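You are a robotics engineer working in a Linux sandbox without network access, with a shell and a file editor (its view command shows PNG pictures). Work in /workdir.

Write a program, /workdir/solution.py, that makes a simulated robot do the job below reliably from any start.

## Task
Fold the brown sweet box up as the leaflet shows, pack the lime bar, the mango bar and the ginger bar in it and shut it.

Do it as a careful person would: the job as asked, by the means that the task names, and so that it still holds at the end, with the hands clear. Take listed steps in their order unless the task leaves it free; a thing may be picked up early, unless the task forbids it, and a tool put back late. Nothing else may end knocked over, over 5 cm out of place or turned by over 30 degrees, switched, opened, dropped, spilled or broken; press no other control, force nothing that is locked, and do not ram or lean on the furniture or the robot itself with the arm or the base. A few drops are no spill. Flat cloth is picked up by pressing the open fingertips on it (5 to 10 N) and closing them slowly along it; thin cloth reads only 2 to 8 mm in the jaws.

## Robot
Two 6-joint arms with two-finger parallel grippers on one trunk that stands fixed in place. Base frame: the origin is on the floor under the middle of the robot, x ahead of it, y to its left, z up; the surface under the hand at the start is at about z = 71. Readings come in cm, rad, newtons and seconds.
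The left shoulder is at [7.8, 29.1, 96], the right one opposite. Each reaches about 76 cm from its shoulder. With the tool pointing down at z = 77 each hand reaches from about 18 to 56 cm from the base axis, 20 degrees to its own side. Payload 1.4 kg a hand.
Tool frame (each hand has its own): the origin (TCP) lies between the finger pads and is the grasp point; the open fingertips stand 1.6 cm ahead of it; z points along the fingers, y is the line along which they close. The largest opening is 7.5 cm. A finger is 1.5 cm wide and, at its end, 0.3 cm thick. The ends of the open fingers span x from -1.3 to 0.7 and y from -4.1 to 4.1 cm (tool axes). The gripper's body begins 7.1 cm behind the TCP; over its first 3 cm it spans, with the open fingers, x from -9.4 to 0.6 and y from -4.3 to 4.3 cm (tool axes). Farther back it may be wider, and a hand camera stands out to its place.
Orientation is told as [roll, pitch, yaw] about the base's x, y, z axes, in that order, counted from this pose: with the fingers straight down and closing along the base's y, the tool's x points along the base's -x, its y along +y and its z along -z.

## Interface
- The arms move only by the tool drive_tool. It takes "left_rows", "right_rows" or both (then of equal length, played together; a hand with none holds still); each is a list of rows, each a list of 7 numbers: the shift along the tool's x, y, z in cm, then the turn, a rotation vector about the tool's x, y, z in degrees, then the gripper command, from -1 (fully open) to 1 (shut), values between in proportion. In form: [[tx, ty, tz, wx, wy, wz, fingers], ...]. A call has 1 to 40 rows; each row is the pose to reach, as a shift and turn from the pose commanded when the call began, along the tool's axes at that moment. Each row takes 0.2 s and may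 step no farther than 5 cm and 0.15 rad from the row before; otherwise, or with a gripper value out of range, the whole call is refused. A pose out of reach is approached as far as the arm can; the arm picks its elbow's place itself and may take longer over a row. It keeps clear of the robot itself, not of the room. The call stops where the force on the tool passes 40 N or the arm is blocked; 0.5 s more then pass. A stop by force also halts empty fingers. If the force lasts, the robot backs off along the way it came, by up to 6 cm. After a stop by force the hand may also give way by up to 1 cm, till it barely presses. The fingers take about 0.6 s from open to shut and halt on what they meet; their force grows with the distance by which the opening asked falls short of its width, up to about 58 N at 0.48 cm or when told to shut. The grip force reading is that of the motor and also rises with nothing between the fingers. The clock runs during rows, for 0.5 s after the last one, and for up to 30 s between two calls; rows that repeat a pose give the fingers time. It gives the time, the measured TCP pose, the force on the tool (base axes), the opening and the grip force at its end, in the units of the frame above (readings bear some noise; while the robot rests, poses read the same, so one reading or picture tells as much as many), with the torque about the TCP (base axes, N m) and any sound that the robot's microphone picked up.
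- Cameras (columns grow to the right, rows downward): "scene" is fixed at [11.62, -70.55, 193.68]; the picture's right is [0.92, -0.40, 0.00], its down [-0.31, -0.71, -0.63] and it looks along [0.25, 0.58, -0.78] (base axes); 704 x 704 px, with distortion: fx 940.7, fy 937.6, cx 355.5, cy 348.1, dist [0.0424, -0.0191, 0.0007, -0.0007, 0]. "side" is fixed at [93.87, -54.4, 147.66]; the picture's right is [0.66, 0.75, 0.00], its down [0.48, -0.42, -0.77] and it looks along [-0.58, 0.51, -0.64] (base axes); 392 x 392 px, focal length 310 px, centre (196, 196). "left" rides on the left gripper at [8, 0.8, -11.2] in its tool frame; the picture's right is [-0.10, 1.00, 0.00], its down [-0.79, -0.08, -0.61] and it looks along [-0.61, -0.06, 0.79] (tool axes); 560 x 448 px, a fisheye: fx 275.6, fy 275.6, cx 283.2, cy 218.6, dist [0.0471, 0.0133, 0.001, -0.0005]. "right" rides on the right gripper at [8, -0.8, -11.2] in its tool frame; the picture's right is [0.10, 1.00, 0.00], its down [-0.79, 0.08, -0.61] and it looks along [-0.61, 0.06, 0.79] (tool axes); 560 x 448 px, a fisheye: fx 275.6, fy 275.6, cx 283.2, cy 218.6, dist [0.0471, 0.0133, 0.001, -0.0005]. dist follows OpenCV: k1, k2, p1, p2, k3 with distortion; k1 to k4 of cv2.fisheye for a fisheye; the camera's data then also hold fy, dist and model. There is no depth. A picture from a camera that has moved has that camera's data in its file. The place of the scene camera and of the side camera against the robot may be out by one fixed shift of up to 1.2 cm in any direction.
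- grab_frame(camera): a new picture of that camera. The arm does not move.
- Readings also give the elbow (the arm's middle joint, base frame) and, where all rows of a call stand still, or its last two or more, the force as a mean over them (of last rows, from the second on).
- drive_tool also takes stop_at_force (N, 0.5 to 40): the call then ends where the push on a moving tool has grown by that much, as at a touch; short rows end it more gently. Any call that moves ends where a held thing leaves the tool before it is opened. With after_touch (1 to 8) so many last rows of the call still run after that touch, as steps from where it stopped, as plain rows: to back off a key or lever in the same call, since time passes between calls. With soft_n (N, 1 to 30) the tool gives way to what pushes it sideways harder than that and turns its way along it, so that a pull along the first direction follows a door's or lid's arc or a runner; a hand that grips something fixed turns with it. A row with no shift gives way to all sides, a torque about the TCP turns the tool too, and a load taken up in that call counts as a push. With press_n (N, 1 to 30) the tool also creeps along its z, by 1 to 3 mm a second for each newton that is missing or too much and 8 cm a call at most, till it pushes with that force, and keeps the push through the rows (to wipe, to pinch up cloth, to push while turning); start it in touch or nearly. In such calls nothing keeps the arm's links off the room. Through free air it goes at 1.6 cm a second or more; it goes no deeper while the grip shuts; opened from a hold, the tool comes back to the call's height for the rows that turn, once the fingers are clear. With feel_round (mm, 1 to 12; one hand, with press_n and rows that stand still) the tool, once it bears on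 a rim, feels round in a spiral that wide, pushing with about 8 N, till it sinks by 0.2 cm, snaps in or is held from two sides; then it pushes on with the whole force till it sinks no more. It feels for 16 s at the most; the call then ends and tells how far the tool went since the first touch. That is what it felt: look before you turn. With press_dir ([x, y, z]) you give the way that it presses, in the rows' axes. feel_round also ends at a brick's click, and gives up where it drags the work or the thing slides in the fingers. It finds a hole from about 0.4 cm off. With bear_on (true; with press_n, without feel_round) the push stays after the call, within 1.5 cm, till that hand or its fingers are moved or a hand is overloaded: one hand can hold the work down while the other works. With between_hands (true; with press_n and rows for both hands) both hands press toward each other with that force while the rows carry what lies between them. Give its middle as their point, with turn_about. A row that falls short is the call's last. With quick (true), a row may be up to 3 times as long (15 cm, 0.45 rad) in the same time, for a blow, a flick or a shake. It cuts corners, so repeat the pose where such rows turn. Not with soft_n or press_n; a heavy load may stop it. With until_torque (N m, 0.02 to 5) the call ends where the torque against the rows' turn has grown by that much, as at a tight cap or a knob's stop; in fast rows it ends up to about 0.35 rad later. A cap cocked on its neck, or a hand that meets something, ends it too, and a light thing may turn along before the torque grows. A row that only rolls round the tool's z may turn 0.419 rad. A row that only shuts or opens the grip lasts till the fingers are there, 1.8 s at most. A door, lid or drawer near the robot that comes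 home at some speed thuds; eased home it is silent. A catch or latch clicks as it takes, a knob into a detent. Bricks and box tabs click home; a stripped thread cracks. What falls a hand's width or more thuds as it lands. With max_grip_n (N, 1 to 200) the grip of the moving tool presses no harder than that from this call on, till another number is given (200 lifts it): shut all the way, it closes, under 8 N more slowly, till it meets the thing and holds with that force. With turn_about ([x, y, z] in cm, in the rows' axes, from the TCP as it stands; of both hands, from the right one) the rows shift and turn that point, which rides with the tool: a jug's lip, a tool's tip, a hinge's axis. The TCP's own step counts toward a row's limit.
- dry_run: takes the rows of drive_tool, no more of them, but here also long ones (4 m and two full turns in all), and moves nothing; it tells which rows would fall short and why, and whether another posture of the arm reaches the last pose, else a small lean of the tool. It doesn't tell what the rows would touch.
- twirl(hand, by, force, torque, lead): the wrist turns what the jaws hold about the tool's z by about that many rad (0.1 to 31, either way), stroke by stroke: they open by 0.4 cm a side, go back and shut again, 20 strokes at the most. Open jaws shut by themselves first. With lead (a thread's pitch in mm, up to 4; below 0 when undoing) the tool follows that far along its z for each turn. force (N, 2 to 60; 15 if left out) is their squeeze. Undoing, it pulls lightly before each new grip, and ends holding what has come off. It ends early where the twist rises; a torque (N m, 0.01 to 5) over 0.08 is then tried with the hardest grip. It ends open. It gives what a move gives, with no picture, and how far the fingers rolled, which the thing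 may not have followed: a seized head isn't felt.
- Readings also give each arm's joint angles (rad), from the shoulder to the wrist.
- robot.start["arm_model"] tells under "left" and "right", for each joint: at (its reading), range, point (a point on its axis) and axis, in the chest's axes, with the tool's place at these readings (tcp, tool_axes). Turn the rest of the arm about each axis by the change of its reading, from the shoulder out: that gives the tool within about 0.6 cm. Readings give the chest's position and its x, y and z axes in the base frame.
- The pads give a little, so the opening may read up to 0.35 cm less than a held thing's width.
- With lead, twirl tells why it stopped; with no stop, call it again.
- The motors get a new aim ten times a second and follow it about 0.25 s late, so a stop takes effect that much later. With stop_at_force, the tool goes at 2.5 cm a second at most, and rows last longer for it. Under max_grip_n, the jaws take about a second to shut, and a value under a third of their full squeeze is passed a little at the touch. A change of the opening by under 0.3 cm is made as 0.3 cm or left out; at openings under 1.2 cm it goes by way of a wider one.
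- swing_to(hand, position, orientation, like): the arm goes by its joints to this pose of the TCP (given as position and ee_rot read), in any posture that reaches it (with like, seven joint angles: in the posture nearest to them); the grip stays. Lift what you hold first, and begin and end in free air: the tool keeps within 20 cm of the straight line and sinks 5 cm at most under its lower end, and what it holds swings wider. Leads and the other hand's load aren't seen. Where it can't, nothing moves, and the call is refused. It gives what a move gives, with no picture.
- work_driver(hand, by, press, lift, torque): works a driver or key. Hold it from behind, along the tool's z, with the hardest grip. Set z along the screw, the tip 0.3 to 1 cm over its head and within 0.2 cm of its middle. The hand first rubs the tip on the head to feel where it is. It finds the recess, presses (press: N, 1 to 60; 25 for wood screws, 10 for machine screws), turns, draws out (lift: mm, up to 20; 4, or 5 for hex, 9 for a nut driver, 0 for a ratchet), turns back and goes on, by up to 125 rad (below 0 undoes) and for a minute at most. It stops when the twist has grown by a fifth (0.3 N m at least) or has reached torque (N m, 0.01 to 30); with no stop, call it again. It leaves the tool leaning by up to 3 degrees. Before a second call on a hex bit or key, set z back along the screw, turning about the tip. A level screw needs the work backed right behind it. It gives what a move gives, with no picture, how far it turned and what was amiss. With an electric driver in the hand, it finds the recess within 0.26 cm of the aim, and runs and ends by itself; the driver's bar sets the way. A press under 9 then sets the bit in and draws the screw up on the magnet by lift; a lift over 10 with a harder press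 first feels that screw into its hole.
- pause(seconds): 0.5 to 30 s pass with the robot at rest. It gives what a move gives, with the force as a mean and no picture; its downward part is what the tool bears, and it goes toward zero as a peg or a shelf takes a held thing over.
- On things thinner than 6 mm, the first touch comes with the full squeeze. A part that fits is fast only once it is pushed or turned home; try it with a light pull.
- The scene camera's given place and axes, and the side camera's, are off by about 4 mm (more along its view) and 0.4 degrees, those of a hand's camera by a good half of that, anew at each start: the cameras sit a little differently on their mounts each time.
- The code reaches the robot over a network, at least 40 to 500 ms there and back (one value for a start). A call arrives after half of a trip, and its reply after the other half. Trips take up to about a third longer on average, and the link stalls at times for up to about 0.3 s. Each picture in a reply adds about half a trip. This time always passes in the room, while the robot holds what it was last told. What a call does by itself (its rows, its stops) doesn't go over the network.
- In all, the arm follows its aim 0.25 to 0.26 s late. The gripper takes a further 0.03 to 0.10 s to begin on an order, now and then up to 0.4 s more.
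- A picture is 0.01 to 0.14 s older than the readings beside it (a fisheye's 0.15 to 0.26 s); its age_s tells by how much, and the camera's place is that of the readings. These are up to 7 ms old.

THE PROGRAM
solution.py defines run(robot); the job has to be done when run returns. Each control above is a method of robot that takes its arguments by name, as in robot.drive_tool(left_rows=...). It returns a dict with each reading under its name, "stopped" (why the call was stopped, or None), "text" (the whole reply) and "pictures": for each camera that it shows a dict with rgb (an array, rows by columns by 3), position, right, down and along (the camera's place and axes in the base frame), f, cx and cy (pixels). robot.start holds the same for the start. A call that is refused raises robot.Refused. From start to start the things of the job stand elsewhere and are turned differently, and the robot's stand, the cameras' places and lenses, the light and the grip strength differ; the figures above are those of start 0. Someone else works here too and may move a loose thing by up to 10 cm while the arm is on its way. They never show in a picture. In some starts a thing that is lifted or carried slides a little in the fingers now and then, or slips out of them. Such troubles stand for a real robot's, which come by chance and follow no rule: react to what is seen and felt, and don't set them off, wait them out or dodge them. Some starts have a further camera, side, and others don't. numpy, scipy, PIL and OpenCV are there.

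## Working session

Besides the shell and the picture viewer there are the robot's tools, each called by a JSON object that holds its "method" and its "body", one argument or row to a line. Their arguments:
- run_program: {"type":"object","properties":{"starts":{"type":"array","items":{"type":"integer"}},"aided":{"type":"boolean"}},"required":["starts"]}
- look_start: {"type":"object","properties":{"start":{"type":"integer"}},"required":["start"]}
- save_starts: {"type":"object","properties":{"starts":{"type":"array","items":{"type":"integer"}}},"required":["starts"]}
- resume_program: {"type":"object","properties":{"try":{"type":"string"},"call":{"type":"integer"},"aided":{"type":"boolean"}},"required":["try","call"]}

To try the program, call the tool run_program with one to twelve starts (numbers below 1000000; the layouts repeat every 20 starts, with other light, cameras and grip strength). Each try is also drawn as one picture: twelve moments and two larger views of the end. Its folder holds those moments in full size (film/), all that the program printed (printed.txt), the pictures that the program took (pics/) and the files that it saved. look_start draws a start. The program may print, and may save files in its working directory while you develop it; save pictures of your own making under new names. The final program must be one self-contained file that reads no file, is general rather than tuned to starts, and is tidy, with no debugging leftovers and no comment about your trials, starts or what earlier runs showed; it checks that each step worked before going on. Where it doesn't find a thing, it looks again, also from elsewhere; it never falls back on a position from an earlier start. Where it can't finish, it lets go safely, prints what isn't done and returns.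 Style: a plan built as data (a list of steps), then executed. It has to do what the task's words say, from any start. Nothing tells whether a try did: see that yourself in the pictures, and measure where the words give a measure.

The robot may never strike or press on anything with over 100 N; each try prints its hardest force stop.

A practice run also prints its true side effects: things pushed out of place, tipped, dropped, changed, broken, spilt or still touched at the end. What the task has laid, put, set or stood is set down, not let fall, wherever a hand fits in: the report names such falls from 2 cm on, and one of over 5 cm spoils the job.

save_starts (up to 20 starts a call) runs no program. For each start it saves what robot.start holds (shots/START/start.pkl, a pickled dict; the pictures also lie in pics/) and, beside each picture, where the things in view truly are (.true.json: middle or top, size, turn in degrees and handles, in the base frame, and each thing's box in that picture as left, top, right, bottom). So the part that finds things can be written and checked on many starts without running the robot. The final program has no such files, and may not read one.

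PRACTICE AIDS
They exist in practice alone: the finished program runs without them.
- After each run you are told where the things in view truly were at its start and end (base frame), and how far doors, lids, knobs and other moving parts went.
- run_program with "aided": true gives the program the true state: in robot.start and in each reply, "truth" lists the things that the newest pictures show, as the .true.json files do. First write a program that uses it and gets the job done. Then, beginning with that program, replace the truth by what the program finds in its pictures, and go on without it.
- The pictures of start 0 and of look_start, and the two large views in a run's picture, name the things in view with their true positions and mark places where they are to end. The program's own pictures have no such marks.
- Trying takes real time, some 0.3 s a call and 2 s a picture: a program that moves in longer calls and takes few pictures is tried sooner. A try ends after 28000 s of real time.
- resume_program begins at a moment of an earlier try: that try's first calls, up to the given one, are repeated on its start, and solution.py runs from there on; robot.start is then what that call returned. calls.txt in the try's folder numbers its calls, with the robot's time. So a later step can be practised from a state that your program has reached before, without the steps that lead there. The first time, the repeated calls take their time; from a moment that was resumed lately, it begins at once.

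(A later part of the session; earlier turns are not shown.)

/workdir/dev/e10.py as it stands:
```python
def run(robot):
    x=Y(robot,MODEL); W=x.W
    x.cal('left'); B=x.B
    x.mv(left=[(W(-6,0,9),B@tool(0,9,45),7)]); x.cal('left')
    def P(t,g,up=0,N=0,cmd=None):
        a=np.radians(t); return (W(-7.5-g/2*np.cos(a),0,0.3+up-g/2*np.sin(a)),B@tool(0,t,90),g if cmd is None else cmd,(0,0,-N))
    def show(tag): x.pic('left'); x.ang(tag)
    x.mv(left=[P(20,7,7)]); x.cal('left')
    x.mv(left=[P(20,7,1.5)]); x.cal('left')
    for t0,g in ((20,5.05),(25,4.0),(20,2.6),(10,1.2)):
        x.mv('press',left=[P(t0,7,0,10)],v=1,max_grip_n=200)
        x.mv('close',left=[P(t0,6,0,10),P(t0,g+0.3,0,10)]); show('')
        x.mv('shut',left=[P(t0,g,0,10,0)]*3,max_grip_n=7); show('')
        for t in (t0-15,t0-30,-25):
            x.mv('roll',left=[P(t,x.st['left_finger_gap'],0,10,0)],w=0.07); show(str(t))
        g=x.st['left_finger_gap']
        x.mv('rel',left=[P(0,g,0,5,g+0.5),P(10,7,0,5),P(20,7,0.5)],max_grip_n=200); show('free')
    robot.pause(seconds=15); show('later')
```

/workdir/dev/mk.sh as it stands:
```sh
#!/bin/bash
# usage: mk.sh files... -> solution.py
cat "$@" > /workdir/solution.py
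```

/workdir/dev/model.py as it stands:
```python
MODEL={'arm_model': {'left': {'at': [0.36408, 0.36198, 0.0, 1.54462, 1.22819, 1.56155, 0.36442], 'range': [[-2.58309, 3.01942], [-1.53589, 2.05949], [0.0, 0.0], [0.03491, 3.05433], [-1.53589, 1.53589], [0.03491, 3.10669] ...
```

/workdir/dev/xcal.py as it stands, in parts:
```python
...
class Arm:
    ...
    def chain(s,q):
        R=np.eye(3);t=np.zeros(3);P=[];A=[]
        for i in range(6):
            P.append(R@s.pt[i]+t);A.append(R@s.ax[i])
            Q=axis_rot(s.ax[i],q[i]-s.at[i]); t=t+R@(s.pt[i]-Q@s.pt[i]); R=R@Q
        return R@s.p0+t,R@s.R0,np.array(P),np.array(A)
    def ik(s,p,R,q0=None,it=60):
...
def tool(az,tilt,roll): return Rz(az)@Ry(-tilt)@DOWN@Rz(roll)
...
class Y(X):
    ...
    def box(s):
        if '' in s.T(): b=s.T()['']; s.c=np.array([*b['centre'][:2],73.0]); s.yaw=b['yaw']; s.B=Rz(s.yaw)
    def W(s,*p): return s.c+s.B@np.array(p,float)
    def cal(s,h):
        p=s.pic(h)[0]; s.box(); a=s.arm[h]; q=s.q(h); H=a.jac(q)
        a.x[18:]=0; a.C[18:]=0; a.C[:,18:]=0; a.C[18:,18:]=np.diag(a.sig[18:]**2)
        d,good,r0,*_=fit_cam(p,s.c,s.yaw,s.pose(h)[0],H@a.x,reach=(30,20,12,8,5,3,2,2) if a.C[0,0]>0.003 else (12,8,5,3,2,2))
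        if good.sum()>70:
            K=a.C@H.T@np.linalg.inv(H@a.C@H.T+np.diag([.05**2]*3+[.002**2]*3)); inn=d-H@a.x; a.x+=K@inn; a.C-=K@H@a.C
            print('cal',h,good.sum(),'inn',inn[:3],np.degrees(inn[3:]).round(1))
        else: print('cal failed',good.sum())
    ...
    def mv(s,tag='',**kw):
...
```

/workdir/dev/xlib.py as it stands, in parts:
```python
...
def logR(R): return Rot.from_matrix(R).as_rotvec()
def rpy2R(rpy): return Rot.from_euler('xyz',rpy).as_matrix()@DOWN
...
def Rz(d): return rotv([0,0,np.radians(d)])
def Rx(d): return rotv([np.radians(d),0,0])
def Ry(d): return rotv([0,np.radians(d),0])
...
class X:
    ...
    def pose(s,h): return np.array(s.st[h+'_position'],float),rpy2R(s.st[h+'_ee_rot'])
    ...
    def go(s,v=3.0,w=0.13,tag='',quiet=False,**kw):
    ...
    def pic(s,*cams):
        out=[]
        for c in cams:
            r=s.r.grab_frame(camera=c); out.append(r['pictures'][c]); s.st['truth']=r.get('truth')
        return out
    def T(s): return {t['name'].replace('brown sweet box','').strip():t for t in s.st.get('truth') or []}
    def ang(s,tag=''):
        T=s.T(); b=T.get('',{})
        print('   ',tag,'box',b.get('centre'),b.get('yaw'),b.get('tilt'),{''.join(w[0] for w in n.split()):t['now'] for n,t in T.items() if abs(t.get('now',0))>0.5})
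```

View /workdir/v/a.png

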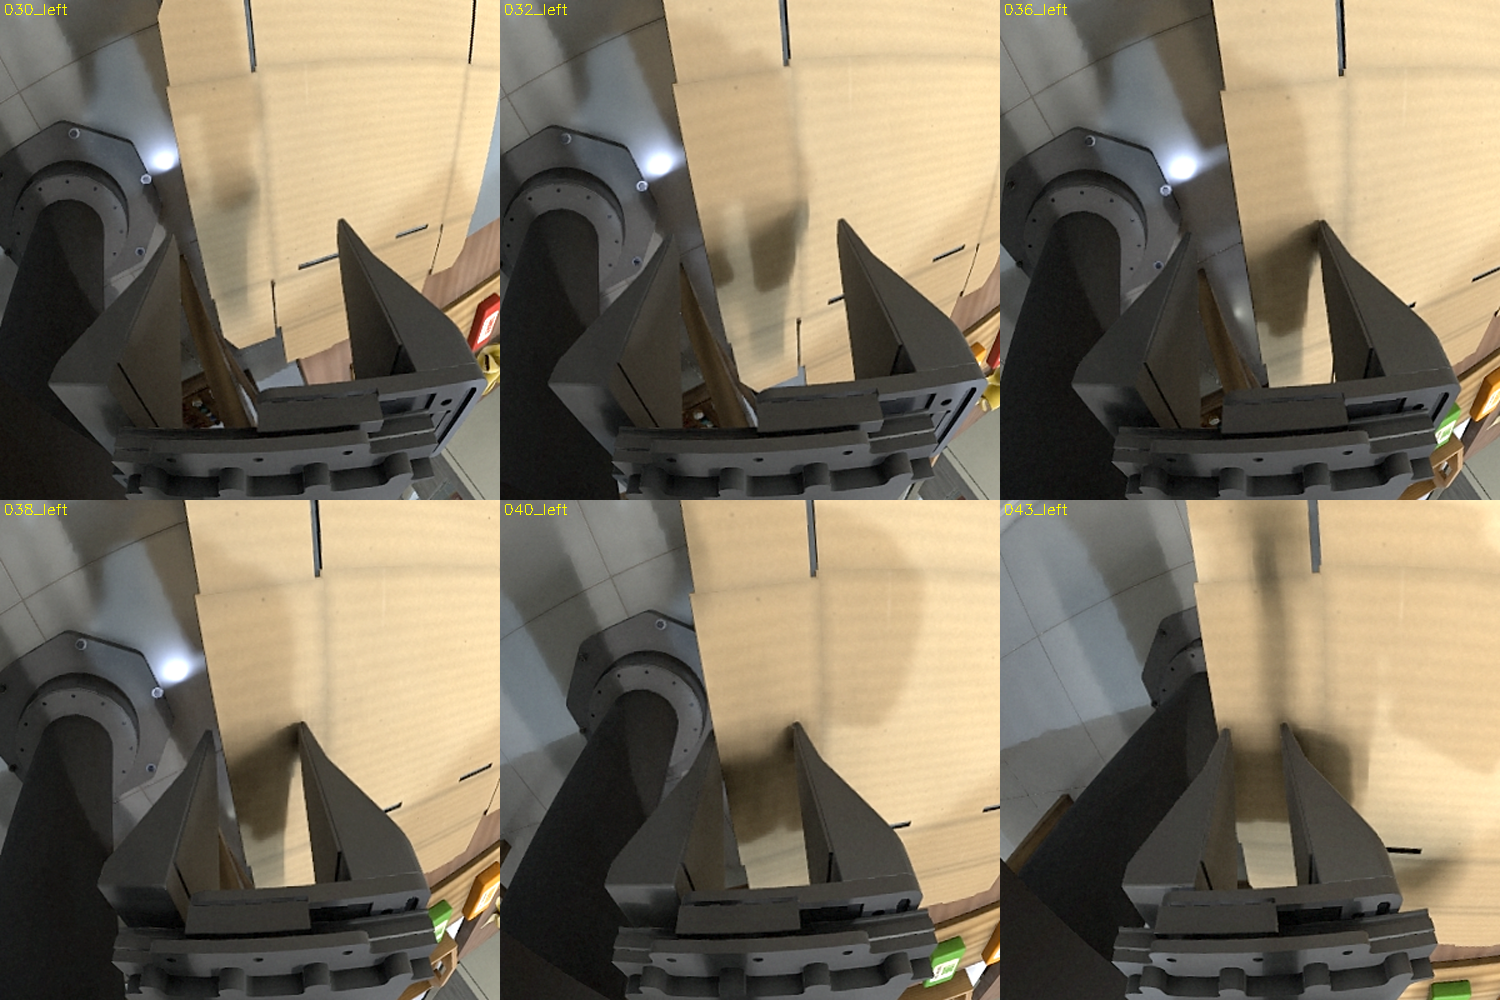

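```bash
cd /workdir; cat > dev/t4.py <<'E'
import pickle,glob
exec(open('dev/xlib.py').read()); exec(open('dev/vis0.py').read()); exec(open('dev/xcal.py').read()); exec(open('dev/model.py').read())
import matplotlib; matplotlib.use('Agg'); import matplotlib.pyplot as plt
D=[];T=[];H=[]
for f in glob.glob('runs/*/log.pkl'):
    for h,tag,p,R,r,st in pickle.load(open(f,'rb')):
        if st or any('out of' in k for k in r) or '012' in f or '011' in f: continue
        a=Arm(MODEL,h); q=np.array(r[h+'_joint angles'])[[0,1,3,4,5,6]]
        pp,RR,P,A=a.chain(q); J=np.vstack([np.cross(A,pp-P).T/100,A.T])
        e=np.r_[(p-r[h+'_position'])/100,logR(R@rpy2R(r[h+'_ee_rot']).T)]
        D.append(np.linalg.solve(J,e)); T.append(-J.T@np.r_[r[h+'_wrist_force'],r[h+'_torque']]); H.append(h=='left')
D=np.array(D);T=np.array(T);H=np.array(H)
print(len(D))
for j in range(6): print(j,(D[:,j]@T[:,j])/(D[:,j]@D[:,j]),np.corrcoef(D[:,j],T[:,j])[0,1],D[:,j].std(),T[:,j].std())
print(np.c_[np.degrees(D),T][np.abs(D).max(1)>0.02])
E
python3 dev/t4.py 2>&1 | tail -40
```

```text
Traceback (most recent call last):
  File "/workdir/dev/t4.py", line 3, in <module>
    import matplotlib; matplotlib.use('Agg'); import matplotlib.pyplot as plt
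    ^^^^^^^^^^^^^^^^^
ModuleNotFoundError: No module named 'matplotlib'
```

```bash
cd /workdir; sed -i '/matplotlib/d' dev/t4.py; python3 dev/t4.py 2>&1 | tail -40
```

```text
44
0 5.078441452554333 0.036355659590831 0.003033624346555787 0.24343709659482923
1 64.8725510987088 0.8245514117482553 0.012499669108843262 0.9888048158465664
2 46.817398488159064 0.6388163742591351 0.008654769196931363 0.7266256283708673
3 5.6723953285444075 0.21172550113865765 0.015039564350653987 0.4055475152975094
4 13.158659432023644 0.512815792425736 0.006042418919713686 0.15839850522651697
5 1.8741084380733153 0.16103636302563282 0.00451934978634596 0.06406823969609908
[[ 0.14  2.6   2.16  1.77  0.42 -0.13 -0.31  3.98  0.82 -0.25  0.23 -0.09]
 [ 0.02 -1.26 -0.79 -2.88  1.85 -0.25 -0.24 -1.22 -1.38 -0.66  0.45 -0.19]
 [-0.21  1.53  0.33 -0.67  0.12 -0.11 -0.4   1.72  0.66 -0.27  0.14 -0.  ]
 [ 0.36  1.44  1.4   2.48 -0.66  0.06  0.02  1.62  1.6   0.57 -0.01 -0.01]
 [-0.    0.54  0.18 -1.32  0.21 -0.32  0.33  0.35 -0.08 -0.26 -0.15  0.03]
 [-0.03  2.68  1.53  2.6   0.14 -0.09 -0.01  4.36  1.41  0.17  0.11 -0.1 ]]
```

```bash
cd /workdir; python3 - <<'E'
s=open('dev/e10.py').read()
s=s.replace("x.mv('press',left=[P(t0,7,0,10)],v=1,max_grip_n=200)","x.mv('touch',left=[P(t0,g+1,1),P(t0,g+1,-0.4)],v=1,max_grip_n=200); x.mv('press',left=[P(t0,g+1,-0.2,10)],v=0.7)")
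s=s.replace("x.mv('close',left=[P(t0,6,0,10),P(t0,g+0.3,0,10)]); show('')","x.mv('close',left=[P(t0,g+0.2,0,10)])")
s=s.replace("((20,5.05),(25,4.0),(20,2.6),(10,1.2))","((22,5.0),(25,4.0))").replace("for t in (t0-15,t0-30,-25):","for t in (t0-10,t0-20,t0-30,t0-40,-25):").replace("W(-7.5-","W(-7.4-").replace("(0,0,-N))","(0.3*N,0,-N))")
open('dev/e10.py','w').write(s)
E
dev/mk.sh dev/xlib.py dev/vis0.py dev/xcal.py dev/model.py dev/e10.py
```

```text
(no output)
```

{"method": "resume_program", "body": {
  "try": "015_start1",
  "call": 18,
  "aided": true
}}

```text
start 1: the program ran to its end; ended at 74 s after 43 calls; force stops 0; side effects: none; picture: runs/018_start1/film.png
truly, at the start (base frame, cm): brown sweet box middle [48.5, 18.4, 73.1], turned -6.0 degrees; lime bar middle [40.9, -11.4, 74.7], turned -91.0 degrees; brown sweet box inside top [48.5, 18.5, 73.3], turned -6.0 degrees; mango bar middle [48.9, -11.4, 74.7], turned -91.0 degrees; ginger bar middle [56.9, -11.5, 74.7], turned -91.0 degrees; brown sweet box left side middle [38.0, 19.6, 73.1], turned to -0.0 degrees (shut 90.0, open 0.0); brown sweet box left front ear middle [36.9, 9.9, 73.1], turned to -0.0 degrees (shut 90.0, open 0.0); brown sweet box left back ear middle [39.1, 29.0, 73.1], turned to 0.0 degrees (shut 90.0, open 0.0); sweets board middle [48.9, -11.4, 73.4], turned -91.0 degrees; brown sweet box front wall middle [47.4, 8.9, 73.1], turned to -0.0 degrees (shut 90.0, open 0.0); brown sweet box wall top middle [47.1, 6.2, 73.1], turned to -0.0 degrees (shut 90.0, open 0.0); brown sweet box back wall middle [49.5, 27.8, 73.1], turned to -0.0 degrees (shut 90.0, open 0.0); brown sweet box inner wall middle [46.8, 3.6, 73.1], turned to 0.0 degrees (shut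 90.0, open 0.0); brown sweet box left lid wing middle [41.2, 38.2, 73.1], turned to 0.0 degrees (shut 90.0, open 0.0); brown sweet box right side middle [58.9, 17.2, 73.1], turned to -0.0 degrees (shut 90.0, open 0.0); brown sweet box lid middle [50.6, 36.8, 73.1], turned to 0.0 degrees (shut 90.0, open 0.0)
truly, at the end (base frame, cm): brown sweet box middle [40.9, 16.6, 73.2], turned -15.0 degrees; lime bar middle [40.9, -11.4, 74.7], turned -91.0 degrees; brown sweet box inside top [41.0, 16.8, 73.3], turned -15.0 degrees; mango bar middle [48.9, -11.4, 74.7], turned -91.0 degrees; ginger bar middle [56.9, -11.5, 74.7], turned -91.0 degrees; brown sweet box left side middle [31.7, 19.1, 75.0], turned to 52.6 degrees (shut 90.0, open 0.0); brown sweet box left back ear middle [34.1, 28.2, 75.0], turned to 0.0 degrees (shut 90.0, open 0.0); brown sweet box left front ear middle [29.2, 9.6, 75.0], turned to 0.0 degrees (shut 90.0, open 0.0); brown sweet box back wall middle [43.4, 25.8, 73.2], turned to -0.0 degrees (shut 90.0, open 0.0); brown sweet box front wall middle [38.5, 7.4, 73.2], turned to 0.0 degrees (shut 90.0, open 0.0); brown sweet box wall top middle [37.8, 4.8, 73.2], turned to -0.0 degrees (shut 90.0, open 0.0); brown sweet box left lid wing middle [36.6, 37.2, 73.2], turned to 0.0 degrees (shut 90.0, open 0.0); brown sweet box inner wall middle [37.1, 2.2, 73.2], turned to 0.0 degrees (shut 90.0, open 0.0); brown sweet box lid middle [45.7, 34.5, 73.1], turned to -0.0 degrees (shut 90.0, open 0.0); brown sweet box right side middle [51.1, 13.9, 73.2], turned to 0.2 degrees (shut 90.0, open 0.0); sweets board middle [48.9, -11.4, 73.4], turned -91.0 degrees
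truly, parts that move: brown sweet box left side turns from 90 (shut) to 0 (open) degrees: -0 at the start, -0 to 101.2 on the way, 52.6 at the end; brown sweet box left front ear turns from 90 (shut) to 0 (open) degrees: -0 at the start, -0 to -0 on the way, 0 at the end; brown sweet box left back ear turns from 90 (shut) to 0 (open) degrees: 0 at the start, 0 to 0 on the way, 0 at the end; brown sweet box front wall turns from 90 (shut) to 0 (open) degrees: -0 at the start, -0 to 0.2 on the way, 0 at the end; brown sweet box wall top turns from 90 (shut) to 0 (open) degrees: -0 at the start, -0 to -0 on the way, -0 at the end; brown sweet box back wall turns from 90 (shut) to 0 (open) degrees: -0 at the start, -0 to 0.5 on the way, -0 at the end; brown sweet box inner wall turns from 90 (shut) to 0 (open) degrees: 0 at the start, 0 to 0 on the way, 0 at the end; brown sweet box left lid wing turns from 90 (shut) to 0 (open) degrees: 0 at the start, 0 to 0 on the way, 0 at the end
3  -0.93] e [ 0.21 -0.3   0.29] F [ 0.2 -0.1  0.9] gap 6.03 0.0  
press l tip [-9.99 -0.45 -1.05] e [ 1.41 -0.23  1.01] F [-2.  -0.4  5.6] gap 6.03 0.6  
close l tip [-9.66 -0.45 -0.86] e [ 1.42 -0.25  0.9 ] F [-1.4 -0.6  1.5] gap 5.25 0.2  
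shut l tip [-9.43 -0.49 -0.61] e [ 1.55 -0.28  1.11] F [-0.3 -0.9  5.4] gap 4.05 4.6  
     box [40.9, 17.8, 73.1] -11.0 0 {'ls': 3.3}
roll l tip [-8.93 -0.45 -0.03] e [ 0.87 -0.01  0.9 ] F [-1.5 -0.4  5.9] gap 3.57 14.4  
    12 box [41.5, 17.6, 73.1] -11.0 0 {'ls': 15.8}
roll l tip [-7.95 -0.49  0.4 ] e [0.5  0.18 0.96] F [-4.4  1.4  9.9] gap 3.15 8.0  
    2 box [42.6, 17.2, 73.1] -11.0 0 {'ls': 26.7}
roll l tip [-7.82 -0.2   0.7 ] e [-0.71  0.7   1.2 ] F [-6.3  2.1 10.3] gap 3.15 7.5  
    -8 box [42.6, 17.2, 73.1] -11.0 0 {'ls': 37.1}
roll l tip [-7.72 -0.08  0.92] e [-1.73  0.95  1.7 ] F [-7.3  1.3 11. ] gap 3.15 7.5  
    -18 box [42.6, 17.2, 73.1] -11.0 0 {'ls': 47.1}
roll l tip [-7.62  0.01  1.05] e [-2.3   1.1   2.21] F [-6.5  1.6 11.1] gap 3.15 6.8  
    -25 box [42.6, 17.1, 73.1] -11.0 0 {'ls': 54.4}
rel l tip [-10.61  -0.11  -0.35] e [ 0.08 -0.11  0.06] F [ 1.7 -0.8 -1.7] gap 7.03 0.1  
    free box [41.2, 17.5, 73.2] -11.0 0 {'ls': 23.9, 'l': -0.6}
touch l tip [-9.41 -0.16 -0.8 ] e [ 0.22 -0.16  0.35] F [-0.8 -0.3  0.8] gap 5.02 0.2  
press l tip [-9.54 -0.52 -0.96] e [ 1.58 -0.38  1.2 ] F [ 0.9 -0.4  5.2] gap 5.04 1.5  
close l tip [-9.27 -0.54 -0.8 ] e [ 1.55 -0.41  1.05] F [-0.6 -0.1  1.9] gap 4.24 0.4  
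shut l tip [-8.55 -0.74 -0.38] e [ 2.12 -0.63  1.43] F [-2.1 -0.2  6.8] gap 2.12 7.1  
     box [40.6, 17.4, 73.1] -11.0 0 {'ls': 36.7}
roll l tip [-8.43 -0.35 -0.07] e [0.81 0.   0.85] F [-3.   0.8  6.8] gap 1.83 11.0  
    15 box [40.5, 17.4, 73.1] -11.0 0 {'ls': 51.6}
roll l tip [-7.29 -0.59  0.18] e [0.69 0.01 0.79] F [-1.5  0.6  2.5] gap 0.25 29.2  
    5 box [40.7, 17.1, 73.1] -11.0 0 {'ls': 81.7}
roll l tip [-6.39 -0.58  0.02] e [-0.33  0.24  0.75] F [-2.9  1.   3.8] gap 0.23 28.4  
    -5 box [41.5, 16.5, 73.1] -12.0 0 {'ls': 90.6}
roll l tip [-4.74 -0.72 -0.12] e [0.12 0.17 1.13] F [-3.3  0.6  5.8] gap 0.25 29.0  
    -15 box [43.2, 15.8, 73.1] -12.0 0 {'ls': 96.3}
roll l tip [-3.34 -0.81 -0.23] e [0.54 0.11 1.84] F [-2.9  0.6  7.9] gap 0.36 10.0  
    -25 box [44.7, 15.2, 73.1] -12.0 0 {'ls': 101.2}
rel l tip [-10.45  -0.06  -0.27] e [ 0.23 -0.07  0.14] F [ 1.6 -2.5 -2.3] gap 6.97 0.0  
    free box [40.9, 16.6, 73.2] -15.0 0 {'ls': 52.6}
    later box [40.9, 16.6, 73.2] -15.0 0 {'ls': 52.6}
```

```bash
cd /workdir
sed -n 40,56p runs/018_start1/calls.txt | tr '\n' ';'
python3 - <<'E'
exec(open('dev/xlib.py').read()); exec(open('dev/vis0.py').read()); exec(open('dev/xcal.py').read()); exec(open('dev/model.py').read())
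a=Arm(MODEL,'left'); B=Rz(-11)
for ph in (0,-20,-40,20,40):
  for th in (90,120,140,160):
    R=B@Ry(th-90)@Rx(ph)@tool(0,0,90); p=np.array([33,19,73.5])-1.6*R[:,2]
    q,e=a.ik(p,R); print(ph,th,q,round(e,1), 'cam z',(p+R@[8,.8,-11.2])[2].round(1),'body z',(p+R@[-9.4,0,-7.1])[2].round(1))
E
```

```text
40 39.3 s grab_frame;41 41.4 s drive_tool;42 41.5 s grab_frame;43 43.0 s drive_tool;44 44.2 s drive_tool;45 45.6 s drive_tool;46 48.4 s drive_tool;47 48.5 s grab_frame;48 50.1 s drive_tool;49 50.3 s grab_frame;50 52.0 s drive_tool;51 52.1 s grab_frame;52 53.2 s drive_tool;53 53.3 s grab_frame;54 54.4 s drive_tool;55 54.5 s grab_frame;56 56.1 s drive_tool;0 90 [ 0.53  0.51  2.22  0.42  1.57 -1.23] 0.0 cam z 86.3 body z 82.2
0 120 [ 0.45  0.93  1.57  1.15  1.44 -1.34] 0.0 cam z 84.2 body z 81.0
0 140 [ 0.42  1.31  1.02  1.54  1.39 -1.42] 4.3 cam z 81.1 body z 79.1
0 160 [ 0.41  1.72  0.17  1.54  1.37 -1.49] 23.7 cam z 77.1 body z 76.5
-20 90 [ 0.31  0.45  2.3   0.35  1.22 -1.44] 0.0 cam z 82.8 body z 84.9
-20 120 [ 0.28  0.89  1.64  1.11  1.18 -1.48] 0.0 cam z 81.1 body z 83.4
-20 140 [ 0.27  1.27  1.1   1.54  1.16 -1.51] 2.7 cam z 78.9 body z 80.8
-20 160 [ 0.27  1.7   0.22  1.54  1.14 -1.53] 19.0 cam z 75.9 body z 77.4
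-40 90 [ 0.1   0.53  2.27  0.42  0.88 -1.69] 0.0 cam z 78.2 body z 86.2
-40 120 [ 0.12  0.92  1.66  1.13  0.91 -1.65] 0.0 cam z 77.1 body z 84.5
-40 140 [ 0.13  1.26  1.19  1.54  0.92 -1.62] 1.8 cam z 75.9 body z 81.7
-40 160 [ 0.13  1.76  0.12  1.54  0.92 -1.56] 22.9 cam z 74.3 body z 77.8
20 90 [ 0.7   0.69  2.04  0.59  1.87 -1.03] 0.0 cam z 88.3 body z 78.5
20 120 [ 0.61  1.04  1.48  1.24  1.7  -1.21] 0.0 cam z 85.9 body z 77.8
20 140 [ 0.57  1.38  0.95  1.54  1.62 -1.33] 5.9 cam z 82.4 body z 76.7
20 160 [ 0.55  1.75  0.16  1.54  1.59 -1.47] 23.6 cam z 77.8 body z 75.2
40 90 [ 0.82  0.95  1.79  0.86  2.12 -0.81] 0.0 cam z 88.4 body z 74.1
40 120 [ 0.74  1.2   1.35  1.37  1.93 -1.07] 0.0 cam z 86.0 body z 74.0
40 140 [ 0.7   1.47  0.92  1.54  1.85 -1.24] 7.4 cam z 82.5 body z 73.9
40 160 [ 0.68  1.75  0.27  1.54  1.81 -1.42] 19.1 cam z 77.9 body z 73.7
```

```bash
cd /workdir; cat > dev/e11.py <<'E'
def run(robot):
    x=Y(robot,MODEL); W=x.W
    x.pic('left'); x.box(); B=x.B
    def show(tag): x.pic('left'); x.ang(tag); x.box(); return x.T()['left side']['now']
    p,R=x.pose('left'); x.go(left=[(p,R,-1)],max_grip_n=200); show('free')
    x.go(left=[(p+[0,0,8],R,-1)]); x.cal('left'); x.cal('left'); th=show('free')
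    def P(th,g,r=2.2,N=0):
        a=np.radians(th); return (W(-8.15-r*np.cos(a),0,0.15+r*np.sin(a)),x.B@tool(0,90-th,90),g,(0,0,-N))
    for goal,wait in ((90,0),(105,0),(105,20),(120,0),(138,0),(138,20)):
        t=max(th,65)
        x.mv(left=[P(t,6)]); x.mv('grip',left=[P(t,0)]*3)
        x.mv('fold',left=[P(a,0,N=3) for a in np.linspace(t,goal,5)]+[P(goal,0,N=3)]*2); show(f'goal {goal}')
        if wait: robot.pause(seconds=wait); show('waited')
        x.go(left=[(None,None,-0.6)],quiet=True)
        x.mv(left=[P(goal-20,6)]); th=show('free')
    robot.pause(seconds=25); show('later')
E
dev/mk.sh dev/xlib.py dev/vis0.py dev/xcal.py dev/model.py dev/e11.py
```

```text
(no output)
```

{"method": "resume_program", "body": {
  "try": "018_start1",
  "call": 51,
  "aided": true
}}

```text
start 1: the program ran to its end; ended at 153 s after 55 calls; force stops 2, the hardest at 40 N; side effects: none; picture: runs/019_start1/film.png
truly, at the start (base frame, cm): brown sweet box middle [48.5, 18.4, 73.1], turned -6.0 degrees; lime bar middle [40.9, -11.4, 74.7], turned -91.0 degrees; brown sweet box inside top [48.5, 18.5, 73.3], turned -6.0 degrees; mango bar middle [48.9, -11.4, 74.7], turned -91.0 degrees; ginger bar middle [56.9, -11.5, 74.7], turned -91.0 degrees; brown sweet box left side middle [38.0, 19.6, 73.1], turned to -0.0 degrees (shut 90.0, open 0.0); brown sweet box left front ear middle [36.9, 9.9, 73.1], turned to -0.0 degrees (shut 90.0, open 0.0); brown sweet box left back ear middle [39.1, 29.0, 73.1], turned to 0.0 degrees (shut 90.0, open 0.0); sweets board middle [48.9, -11.4, 73.4], turned -91.0 degrees; brown sweet box front wall middle [47.4, 8.9, 73.1], turned to -0.0 degrees (shut 90.0, open 0.0); brown sweet box wall top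 middle [47.1, 6.2, 73.1], turned to -0.0 degrees (shut 90.0, open 0.0); brown sweet box back wall middle [49.5, 27.8, 73.1], turned to -0.0 degrees (shut 90.0, open 0.0); brown sweet box inner wall middle [46.8, 3.6, 73.1], turned to 0.0 degrees (shut 90.0, open 0.0); brown sweet box left lid wing middle [41.2, 38.2, 73.1], turned to 0.0 degrees (shut 90.0, open 0.0); brown sweet box right side middle [58.9, 17.2, 73.1], turned to -0.0 degrees (shut 90.0, open 0.0); brown sweet box lid middle [50.6, 36.8, 73.1], turned to 0.0 degrees (shut 90.0, open 0.0)
truly, at the end (base frame, cm): brown sweet box middle [63.3, 10.5, 73.2], turned -2.0 degrees; lime bar middle [41.3, -12.5, 74.7], turned -97.0 degrees; brown sweet box inside top [63.3, 10.7, 73.3], turned -2.0 degrees; mango bar middle [49.2, -13.4, 74.7], turned -97.0 degrees; ginger bar middle [57.2, -14.3, 74.7], turned -97.0 degrees; brown sweet box left side middle [54.2, 10.8, 75.3], turned to 66.1 degrees (shut 90.0, open 0.0); brown sweet box left back ear middle [54.5, 20.3, 75.3], turned to -0.1 degrees (shut 90.0, open 0.0); brown sweet box left front ear middle [53.9, 1.1, 75.3], turned to -0.0 degrees (shut 90.0, open 0.0); brown sweet box back wall middle [63.6, 20.1, 73.2], turned to -0.1 degrees (shut 90.0, open 0.0); brown sweet box front wall middle [63.0, 1.0, 73.2], turned to 0.0 degrees (shut 90.0, open 0.0); brown sweet box wall top middle [62.9, -1.7, 73.2], turned to 0.0 degrees (shut 90.0, open 0.0); brown sweet box inner wall middle [62.8, -4.3, 73.2], turned to -0.0 degrees (shut 90.0, open 0.0); brown sweet box right side middle [73.8, 10.2, 73.2], turned to 0.3 degrees (shut 90.0, open 0.0); brown sweet box left lid wing middle [54.4, 29.6, 73.2], turned to 0.0 degrees (shut 90.0, open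 0.0); brown sweet box lid middle [63.9, 29.0, 73.2], turned to 0.0 degrees (shut 90.0, open 0.0); brown sweet box right back ear middle [74.1, 19.7, 73.2], turned to 0.2 degrees (shut 90.0, open 0.0)
truly, parts that move: brown sweet box left side turns from 90 (shut) to 0 (open) degrees: -0 at the start, -0 to 122 on the way, 66.1 at the end; brown sweet box left front ear turns from 90 (shut) to 0 (open) degrees: -0 at the start, -0 to -0 on the way, -0 at the end; brown sweet box left back ear turns from 90 (shut) to 0 (open) degrees: 0 at the start, -0.1 to 0 on the way, -0.1 at the end; brown sweet box front wall turns from 90 (shut) to 0 (open) degrees: -0 at the start, -0 to 0.3 on the way, 0 at the end; brown sweet box wall top turns from 90 (shut) to 0 (open) degrees: -0 at the start, -0 to -0 on the way, 0 at the end; brown sweet box back wall turns from 90 (shut) to 0 (open) degrees: -0 at the start, -0.5 to 0.9 on the way, -0.1 at the end; brown sweet box inner wall turns from 90 (shut) to 0 (open) degrees: 0 at the start, 0 to 0 on the way, -0 at the end; brown sweet box left lid wing turns from 90 (shut) to 0 (open) degrees: 0 at the start, 0 to 0 on the way, 0 at the end
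[-8.61  0.04  1.47] e [-1.8   0.22  0.17] F [-5.6  1.8  2.5] gap 0.21 57.1  
    goal 120 box [47.4, 13.9, 73.2] -14.0 0 {'ls': 122.0, 'rbe': 0.6}
 l tip [-8.4  -0.2   1.52] e [-0.56 -0.17 -0.85] F [ 0.6  0.5 -0.1] gap 6.01 0.0  
    free box [49.8, 13.6, 73.2] -11.0 0 {'ls': 66.0, 'rbe': 0.6}
 l tip [-9.61 -0.17  1.27] e [-0.48 -0.15 -0.9 ] F [ 2.2  0.3 -0.9] gap 6.01 0.0  
grip l tip [-9.22 -0.16  1.45] e [-0.13 -0.14 -0.69] F [ 1.2 -0.2 -0.7] gap 0.21 57.0  
  !! out of reach left [43.66 14.79 76.44] 5.1 [ 0.45  1.41  0.43  1.54  1.45 -1.4 ]
  !! out of reach left [44.57 14.62 75.69] 7.3 [ 0.44  1.54  0.23  1.54  1.42 -1.46]
  !! out of reach left [44.57 14.62 75.69] 7.3 [ 0.44  1.54  0.23  1.54  1.42 -1.46]
  !! out of reach left [44.57 14.62 75.69] 7.3 [ 0.44  1.54  0.23  1.54  1.42 -1.46]
fold l tip [-4.33 -0.76  1.83] e [-3.54  0.67  3.75] F [-4.   0.6  1.4] gap 0.21 56.7 stopped in row 11 (left hand): the force on the tool passed its limit at 40 N (the readings are from after the stop); the commanded pose is now the measured one 
    goal 138 box [53.8, 11.5, 73.2] -13.0 0 {'ls': 110.1}
  !! out of reach left [47.6  12.93 76.51] 5.2 [ 0.46  1.58  0.03  1.54  1.48 -1.42]
 l tip [-0.56 -1.53  1.78] e [ 1.14 -0.26  0.84] F [ 1.7 -1.1  0.3] gap 5.96 0.9  
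    free box [58.4, 11.1, 73.1] -3.0 0 {'ls': 90.6, 'rbe': 0.6}
 l tip [-9.03  0.4   1.37] e [-0.78  0.39 -1.08] F [ 7.7 -3.4 -2. ] gap 5.94 0.1  
grip l tip [-9.17  0.34  1.31] e [-0.91  0.32 -1.16] F [ 6.2 -1.9 -1.9] gap 0.21 57.3  
  !! out of reach left [51.08 11.48 76.86] 1.4 [ 0.46  1.56  0.03  1.54  1.49 -1.24]
  !! out of reach left [51.82 11.44 76.61] 5.1 [ 0.43  1.48  0.22  1.54  1.43 -1.29]
  !! out of reach left [52.5  11.41 76.22] 8.5 [ 0.41  1.5   0.22  1.54  1.38 -1.33]
  !! out of reach left [53.08 11.38 75.69] 12.0 [ 0.4   1.52  0.22  1.54  1.35 -1.37]
  !! out of reach left [53.08 11.38 75.69] 12.0 [ 0.4   1.52  0.22  1.54  1.35 -1.37]
  !! out of reach left [53.08 11.38 75.69] 12.0 [ 0.4   1.52  0.22  1.54  1.35 -1.37]
fold l tip [-3.07 -0.86  3.83] e [ 6.25 -1.9   6.05] F [-9.9  1.4 17.8] gap 0.21 57.1  
    goal 138 box [61.0, 10.9, 73.2] -5.0 0 {'ls': 96.3}
    waited box [61.4, 10.9, 73.1] -5.0 0 {'ls': 95.4}
  !! out of reach left [55.06 11.45 76.51] 8.0 [ 0.41  1.49  0.22  1.54  1.44 -1.35]
 l tip [-8.17  0.69  3.82] e [ 3.23 -0.83  2.96] F [14.8 -4.3  3.9] gap 5.96 0.7  
    free box [62.7, 10.6, 77.4] -2.0 19 {'ls': 76.8}
    later box [63.3, 10.5, 73.2] -2.0 0 {'ls': 66.1}
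```

```bash
cd /workdir; head -32 runs/019_start1/printed.txt | cut -c1-150
```

```text
 l p[32.46 17.31 75.32] e[-0.14 -0.15 -0.12] er[-0.7  0.6 -0.5] F[-0.5  0.7  1.1] gap7.48 
    free box [42.1, 16.7, 73.2] -10.0 0 {'ls': 40.1}
 l p[32.33 17.58 82.71] e[-0.27  0.12 -0.73] er[-0.1  1.8 -0.5] F[ 1.3 -1.5 -2.4] gap7.48 
cal left 125 inn [-0.62  0.81  0.13] [3.5 4.6 3.7]
cal left 127 inn [0.02 0.   0.06] [ 0.   0.1 -0. ]
    free box [42.1, 16.7, 73.2] -10.0 0 {'ls': 40.1}
 l tip [-9.41 -0.2   1.63] e [-0.27 -0.17 -0.5 ] F [-1.3 -0.   3. ] gap 5.98 0.1  
grip l tip [-8.32 -0.59  2.41] e [ 0.68 -0.54  0.32] F [ 0.  -0.7  2.1] gap 0.21 57.4  
fold l tip [-7.69 -0.27  2.64] e [ 1.06 -0.28  0.81] F [-0.9  0.6  7.9] gap 0.21 56.7  
    goal 90 box [43.2, 16.0, 73.1] -12.0 0 {'ls': 87.7, 'rbe': 0.6}
 l tip [-9.44 -0.19  1.56] e [-0.45 -0.18 -0.67] F [ 3.2  0.5 -1.8] gap 5.96 0.0  
    free box [44.6, 15.9, 73.2] -10.0 0 {'ls': 43.9, 'rbe': 0.6}
 l tip [-9.48 -0.27  1.82] e [-0.35 -0.24 -0.33] F [0.7 0.5 1.6] gap 5.96 0.0  
grip l tip [-8.32 -0.54  2.64] e [ 0.7  -0.49  0.52] F [-0.3  0.4  2.9] gap 0.21 57.3  
fold l tip [-7.62 -0.09  2.47] e [0.12 0.02 0.78] F [-1.5  1.9  5.7] gap 0.21 56.5  
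    goal 105 box [45.5, 15.4, 73.2] -11.0 0 {'ls': 103.3, 'rbe': 0.6}
 l tip [-8.89 -0.17  1.56] e [-0.48 -0.14 -0.8 ] F [-0.7  0.9 -1. ] gap 5.98 0.1  
    free box [46.4, 15.2, 73.2] -11.0 0 {'ls': 52.0, 'rbe': 0.6}
 l tip [-9.76 -0.09  1.36] e [-0.59 -0.07 -0.79] F [-1.   1.   1.5] gap 5.98 0.1  
grip l tip [-9.26 -0.27  1.57] e [-0.14 -0.24 -0.54] F [ 0.3 -0.3  0.5] gap 0.21 56.9  
fold l tip [-8.7  -0.09  1.69] e [-0.9   0.02 -0.02] F [-2.9  0.8  3.1] gap 0.21 57.0  
    goal 105 box [46.3, 14.5, 73.1] -13.0 0 {'ls': 105.3, 'rbe': 0.6}
    waited box [46.3, 14.5, 73.1] -13.0 0 {'ls': 105.4, 'rbe': 0.6}
 l tip [-8.82 -0.14  1.55] e [-0.41 -0.12 -0.81] F [ 3.3 -1.8 -1.8] gap 6.01 0.0  
    free box [47.3, 14.3, 73.2] -12.0 0 {'ls': 61.7, 'rbe': 0.6}
 l tip [-9.7  -0.22  1.36] e [-0.53 -0.21 -0.8 ] F [ 1.1 -0.6 -1. ] gap 6.01 0.0  
grip l tip [-9.44 -0.3   1.57] e [-0.32 -0.27 -0.57] F [-0.   0.2 -0.4] gap 0.21 56.8  
fold l tip [-8.61  0.04  1.47] e [-1.8   0.22  0.17] F [-5.6  1.8  2.5] gap 0.21 57.1  
    goal 120 box [47.4, 13.9, 73.2] -14.0 0 {'ls': 122.0, 'rbe': 0.6}
 l tip [-8.4  -0.2   1.52] e [-0.56 -0.17 -0.85] F [ 0.6  0.5 -0.1] gap 6.01 0.0  
    free box [49.8, 13.6, 73.2] -11.0 0 {'ls': 66.0, 'rbe': 0.6}
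 l tip [-9.61 -0.17  1.27] e [-0.48 -0.15 -0.9 ] F [ 2.2  0.3 -0.9] gap 6.01 0.0  
```

```bash
cd /workdir
sed -n 52,60p runs/019_start1/calls.txt | tr '\n' ';'
cat > dev/e11.py <<'E'
def run(robot):
    x=Y(robot,MODEL); W=x.W
    def show(tag): x.pic('left'); x.ang(tag); x.box(); return x.T()['left side']['now']
    x.cal('left'); x.cal('left'); th=show('free'); c0=x.c.copy(); B0=x.B
    def P(th,g,r=2.2,N=0,home=False):
        a=np.radians(th); c,B=(c0,B0) if home else (x.c,x.B); return (c+B@[-8.15-r*np.cos(a),0,0.15+r*np.sin(a)],B@tool(0,90-th,90),g,(0,0,-N))
    def q(**k): 
        import io,contextlib
        with contextlib.redirect_stdout(io.StringIO()): return x.mv(**k)
    for goal,wait in ((110,0),(110,5),(110,20),(110,30),(110,60),(125,30)):
        t=max(th,65)
        q(left=[P(t,6)]); q(left=[P(t,0)]*3); q(left=[P(t,0,home=True)]); T0=x.st['left_torque']
        q(left=[P(a,0,N=3,home=True) for a in np.linspace(t,goal,5)]+[P(goal,0,N=3,home=True)]*2); show(f'goal {goal} {T0} {x.st["left_torque"]}')
        w=wait
        while w>0: r=robot.pause(seconds=min(w,30)); w-=30; print(r['left_torque'],r['left_wrist_force'])
        q(left=[P(a,0) for a in np.linspace(goal,t,4)]); print('back',x.st['left_torque'])
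        q(left=[P(t,3)]); th=show(f'free after {wait}')
E
dev/mk.sh dev/xlib.py dev/vis0.py dev/xcal.py dev/model.py dev/e11.py
```

```text
52 52.2 s grab_frame;53 53.5 s drive_tool;54 53.6 s grab_frame;55 54.9 s drive_tool;56 55.0 s grab_frame;57 55.3 s grab_frame;58 55.5 s grab_frame;59 56.8 s drive_tool;60 58.4 s drive_tool;
```

{"method": "resume_program", "body": {
  "try": "019_start1",
  "call": 56,
  "aided": true
}}

```text
start 1: the program ran to its end; ended at 267 s after 57 calls; force stops 0; side effects: none; picture: runs/020_start1/film.png
truly, at the start (base frame, cm): brown sweet box middle [48.5, 18.4, 73.1], turned -6.0 degrees; lime bar middle [40.9, -11.4, 74.7], turned -91.0 degrees; brown sweet box inside top [48.5, 18.5, 73.3], turned -6.0 degrees; mango bar middle [48.9, -11.4, 74.7], turned -91.0 degrees; ginger bar middle [56.9, -11.5, 74.7], turned -91.0 degrees; brown sweet box left side middle [38.0, 19.6, 73.1], turned to -0.0 degrees (shut 90.0, open 0.0); brown sweet box left front ear middle [36.9, 9.9, 73.1], turned to -0.0 degrees (shut 90.0, open 0.0); brown sweet box left back ear middle [39.1, 29.0, 73.1], turned to 0.0 degrees (shut 90.0, open 0.0); sweets board middle [48.9, -11.4, 73.4], turned -91.0 degrees; brown sweet box front wall middle [47.4, 8.9, 73.1], turned to -0.0 degrees (shut 90.0, open 0.0); brown sweet box wall top middle [47.1, 6.2, 73.1], turned to -0.0 degrees (shut 90.0, open 0.0); brown sweet box back wall middle [49.5, 27.8, 73.1], turned to -0.0 degrees (shut 90.0, open 0.0); brown sweet box inner wall middle [46.8, 3.6, 73.1], turned to 0.0 degrees (shut 90.0, open 0.0); brown sweet box left lid wing middle [41.2, 38.2, 73.1], turned to 0.0 degrees (shut 90.0, open 0.0); brown sweet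 box right side middle [58.9, 17.2, 73.1], turned to -0.0 degrees (shut 90.0, open 0.0); brown sweet box lid middle [50.6, 36.8, 73.1], turned to 0.0 degrees (shut 90.0, open 0.0)
truly, at the end (base frame, cm): brown sweet box middle [44.0, 15.7, 73.2], turned -11.0 degrees; lime bar middle [40.9, -11.4, 74.7], turned -91.0 degrees; brown sweet box inside top [44.0, 15.9, 73.3], turned -11.0 degrees; mango bar middle [48.9, -11.4, 74.7], turned -91.0 degrees; ginger bar middle [56.9, -11.5, 74.7], turned -91.0 degrees; brown sweet box left side middle [35.0, 17.4, 75.3], turned to 65.1 degrees (shut 90.0, open 0.0); brown sweet box left back ear middle [36.7, 26.7, 75.3], turned to 0.0 degrees (shut 90.0, open 0.0); brown sweet box left front ear middle [33.2, 7.8, 75.3], turned to -0.5 degrees (shut 90.0, open 0.0); brown sweet box back wall middle [45.7, 25.1, 73.2], turned to -0.0 degrees (shut 90.0, open 0.0); brown sweet box front wall middle [42.2, 6.3, 73.2], turned to 1.0 degrees (shut 90.0, open 0.0); brown sweet box wall top middle [41.7, 3.7, 73.2], turned to 0.1 degrees (shut 90.0, open 0.0); brown sweet box inner wall middle [41.2, 1.1, 73.3], turned to 0.0 degrees (shut 90.0, open 0.0); brown sweet box left lid wing middle [38.1, 35.9, 73.2], turned to 0.1 degrees (shut 90.0, open 0.0); brown sweet box right side middle [54.3, 13.8, 73.2], turned to 0.7 degrees (shut 90.0, open 0.0); brown sweet box lid middle [47.3, 33.9, 73.2], turned to -0.0 degrees (shut 90.0, open 0.0); brown sweet box right back ear middle [56.0, 23.1, 73.2], turned to 0.1 degrees (shut 90.0, open 0.0)
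truly, parts that move: brown sweet box left side turns from 90 (shut) to 0 (open) degrees: -0 at the start, -0 to 122.4 on the way, 65.1 at the end; brown sweet box left front ear turns from 90 (shut) to 0 (open) degrees: -0 at the start, -0.5 to -0 on the way, -0.5 at the end; brown sweet box left back ear turns from 90 (shut) to 0 (open) degrees: 0 at the start, 0 to 0 on the way, 0 at the end; brown sweet box front wall turns from 90 (shut) to 0 (open) degrees: -0 at the start, -0 to 1.4 on the way, 1 at the end; brown sweet box wall top turns from 90 (shut) to 0 (open) degrees: -0 at the start, -0 to 0.1 on the way, 0.1 at the end; brown sweet box back wall turns from 90 (shut) to 0 (open) degrees: -0 at the start, -1.1 to 0.2 on the way, -0 at the end; brown sweet box inner wall turns from 90 (shut) to 0 (open) degrees: 0 at the start, 0 to 0 on the way, 0 at the end; brown sweet box left lid wing turns from 90 (shut) to 0 (open) degrees: 0 at the start, 0 to 0.1 on the way, 0.1 at the end
cal left 140 inn [-0.25  1.38 -0.62] [1.4 4.  1.5]
cal left 136 inn [0.02 0.01 0.03] [ 0.   0.1 -0. ]
    free box [42.1, 16.7, 73.2] -10.0 0 {'ls': 40.1}
    goal 110 [-0.03, -0.08, -0.06] [-0.33, -0.06, 0.16] box [45.0, 16.2, 73.3] -9.0 1 {'ls': 103.6, 'bw': -0.9, 'fw': 1.0}
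back [0.33, -0.03, 0.08]
    free after 0 box [47.2, 16.1, 73.2] -8.0 0 {'ls': 54.0, 'fw': 1.0}
    goal 110 [0.03, -0.02, -0.08] [-0.16, -0.03, 0.09] box [43.6, 16.5, 73.3] -10.0 1 {'ls': 106.7, 'fw': 1.4, 'bw': -1.0, 'rfe': 1.3}
[-0.15, -0.11, 0.03] [0.5, 0.9, 2.9]
back [0.14, 0.0, -0.02]
    free after 5 box [44.8, 16.7, 73.2] -9.0 0 {'ls': 61.5, 'fw': 1.0, 'rfe': 1.3}
    goal 110 [0.04, 0.03, -0.03] [-0.1, -0.07, 0.02] box [42.8, 15.9, 73.3] -10.0 1 {'ls': 108.3, 'bw': -1.0, 'fw': 1.3}
[-0.09, -0.1, -0.02] [-1.9, 1.1, 0.0]
back [0.1, 0.0, 0.0]
    free after 20 box [43.6, 16.0, 73.2] -9.0 0 {'ls': 63.7, 'fw': 1.0, 'rs': 0.7}
    goal 110 [-0.03, -0.08, 0.05] [-0.07, -0.07, 0.01] box [42.9, 15.8, 73.3] -10.0 1 {'ls': 108.1, 'bw': -1.0, 'fw': 1.1, 'rs': 0.7}
[-0.09, -0.05, -0.06] [-0.7, 1.3, 0.5]
back [0.05, 0.08, 0.0]
    free after 30 box [43.5, 16.1, 73.2] -9.0 0 {'ls': 63.7, 'fw': 0.9, 'rs': 0.7}
    goal 110 [-0.04, 0.01, 0.08] [-0.08, -0.06, 0.01] box [42.9, 16.0, 73.3] -10.0 1 {'ls': 108.3, 'bw': -1.0, 'fw': 1.2, 'rs': 0.7}
[-0.09, -0.14, -0.01] [-2.3, 0.2, 1.2]
[-0.07, -0.09, 0.01] [-0.3, 0.2, 1.8]
back [0.09, 0.06, -0.03]
    free after 60 box [43.5, 16.2, 73.2] -9.0 0 {'ls': 63.7, 'fw': 1.0, 'rs': 0.7}
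    goal 125 [0.07, 0.01, 0.0] [-0.12, -0.06, 0.0] box [43.5, 15.6, 73.3] -11.0 1 {'ls': 122.3, 'bw': -1.1, 'fw': 1.0, 'rs': 0.7, 'rfe': 1.1}
[-0.12, -0.1, -0.06] [-1.6, 0.5, 1.8]
back [0.1, 0.04, 0.0]
    free after 30 box [44.0, 15.7, 73.2] -11.0 0 {'ls': 65.1, 'fw': 1.0, 'rs': 0.7}
```

```bash
cd /workdir; cat > dev/e11.py <<'E'
def run(robot):
    x=Y(robot,MODEL); W=x.W
    def show(tag): x.pic('left'); x.ang(tag); x.box(); return x.T()['left side']['now']
    x.cal('left'); x.cal('left'); th=show('free'); c0=x.c.copy()-[1,0,0]; B0=x.B
    def P(th,g,r=2.6,N=0,home=False):
        a=np.radians(th); c,B=(c0,B0) if home else (x.c,x.B); return (c+B@[-8.15-r*np.cos(a),0,0.15+r*np.sin(a)],B@tool(0,90-th,90),g,(0,0,-N))
    def q(**k): 
        import io,contextlib
        with contextlib.redirect_stdout(io.StringIO()): return x.mv(**k)
    for goal,wait in ((110,10),(130,10)):
        t=max(th,65)
        q(left=[P(t,6)]); q(left=[P(t,0)]*3); q(left=[P(t,0,home=True)]); T0=x.st['left_torque']
        q(left=[P(a,0,N=2,home=True) for a in np.linspace(t,goal,5)]+[P(goal,0,N=2,home=True)]*2); show(f'goal {goal} {T0} {x.st["left_torque"]}')
        r=robot.pause(seconds=wait); print(r['left_torque'],r['left_wrist_force'])
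        q(left=[P(a,0) for a in np.linspace(goal,90,4)]); show('back')
        q(left=[P(90,7)]);q(left=[P(90,7,8)]); th=show(f'free after {wait}')
    x.mv(left=[(W(-12.5,2,8),x.B@tool(0,10,90),0)]); x.mv(left=[(W(-12.5,2,2.5),x.B@tool(0,10,90),0)])
    x.mv(right=[([38,-5,92],tool(45,20,0),0)]); x.cal('right')
    Rr=tool(55,40,0)
    x.mv(right=[(W(5,-5,7),Rr,0)]); x.cal('right')
    x.mv(right=[(W(5,-5,1),Rr,0),(W(5,-5,-0.2),Rr,0)],v=1)
    x.mv('hold',right=[(W(5,-5,0),Rr,0,(1,1,-8))],v=1)
    arc=lambda a,r=3.4,F=0:(W(-8.15-r*np.cos(np.radians(a)),2,0.3+r*np.sin(np.radians(a))),x.B@tool(0,10,90),0,(F*np.sin(np.radians(a)),0,F*np.cos(np.radians(a))))
    for a0,a1 in ((50,90),(90,120),(120,140),(140,155),(155,170),(170,180)):
        x.mv('arc',left=[arc(a,F=3) for a in range(a0,a1+1,5)]+[arc(a1,F=3)]*2); x.pic('left'); x.ang(str(a1))
    robot.pause(seconds=10)
    x.mv(left=[arc(a) for a in range(170,79,-10)]+[(W(-13,2,8),x.B@tool(0,10,90),0)]); show('free')
    robot.pause(seconds=30); show('later')
E
dev/mk.sh dev/xlib.py dev/vis0.py dev/xcal.py dev/model.py dev/e11.py
```

```text
(no output)
```

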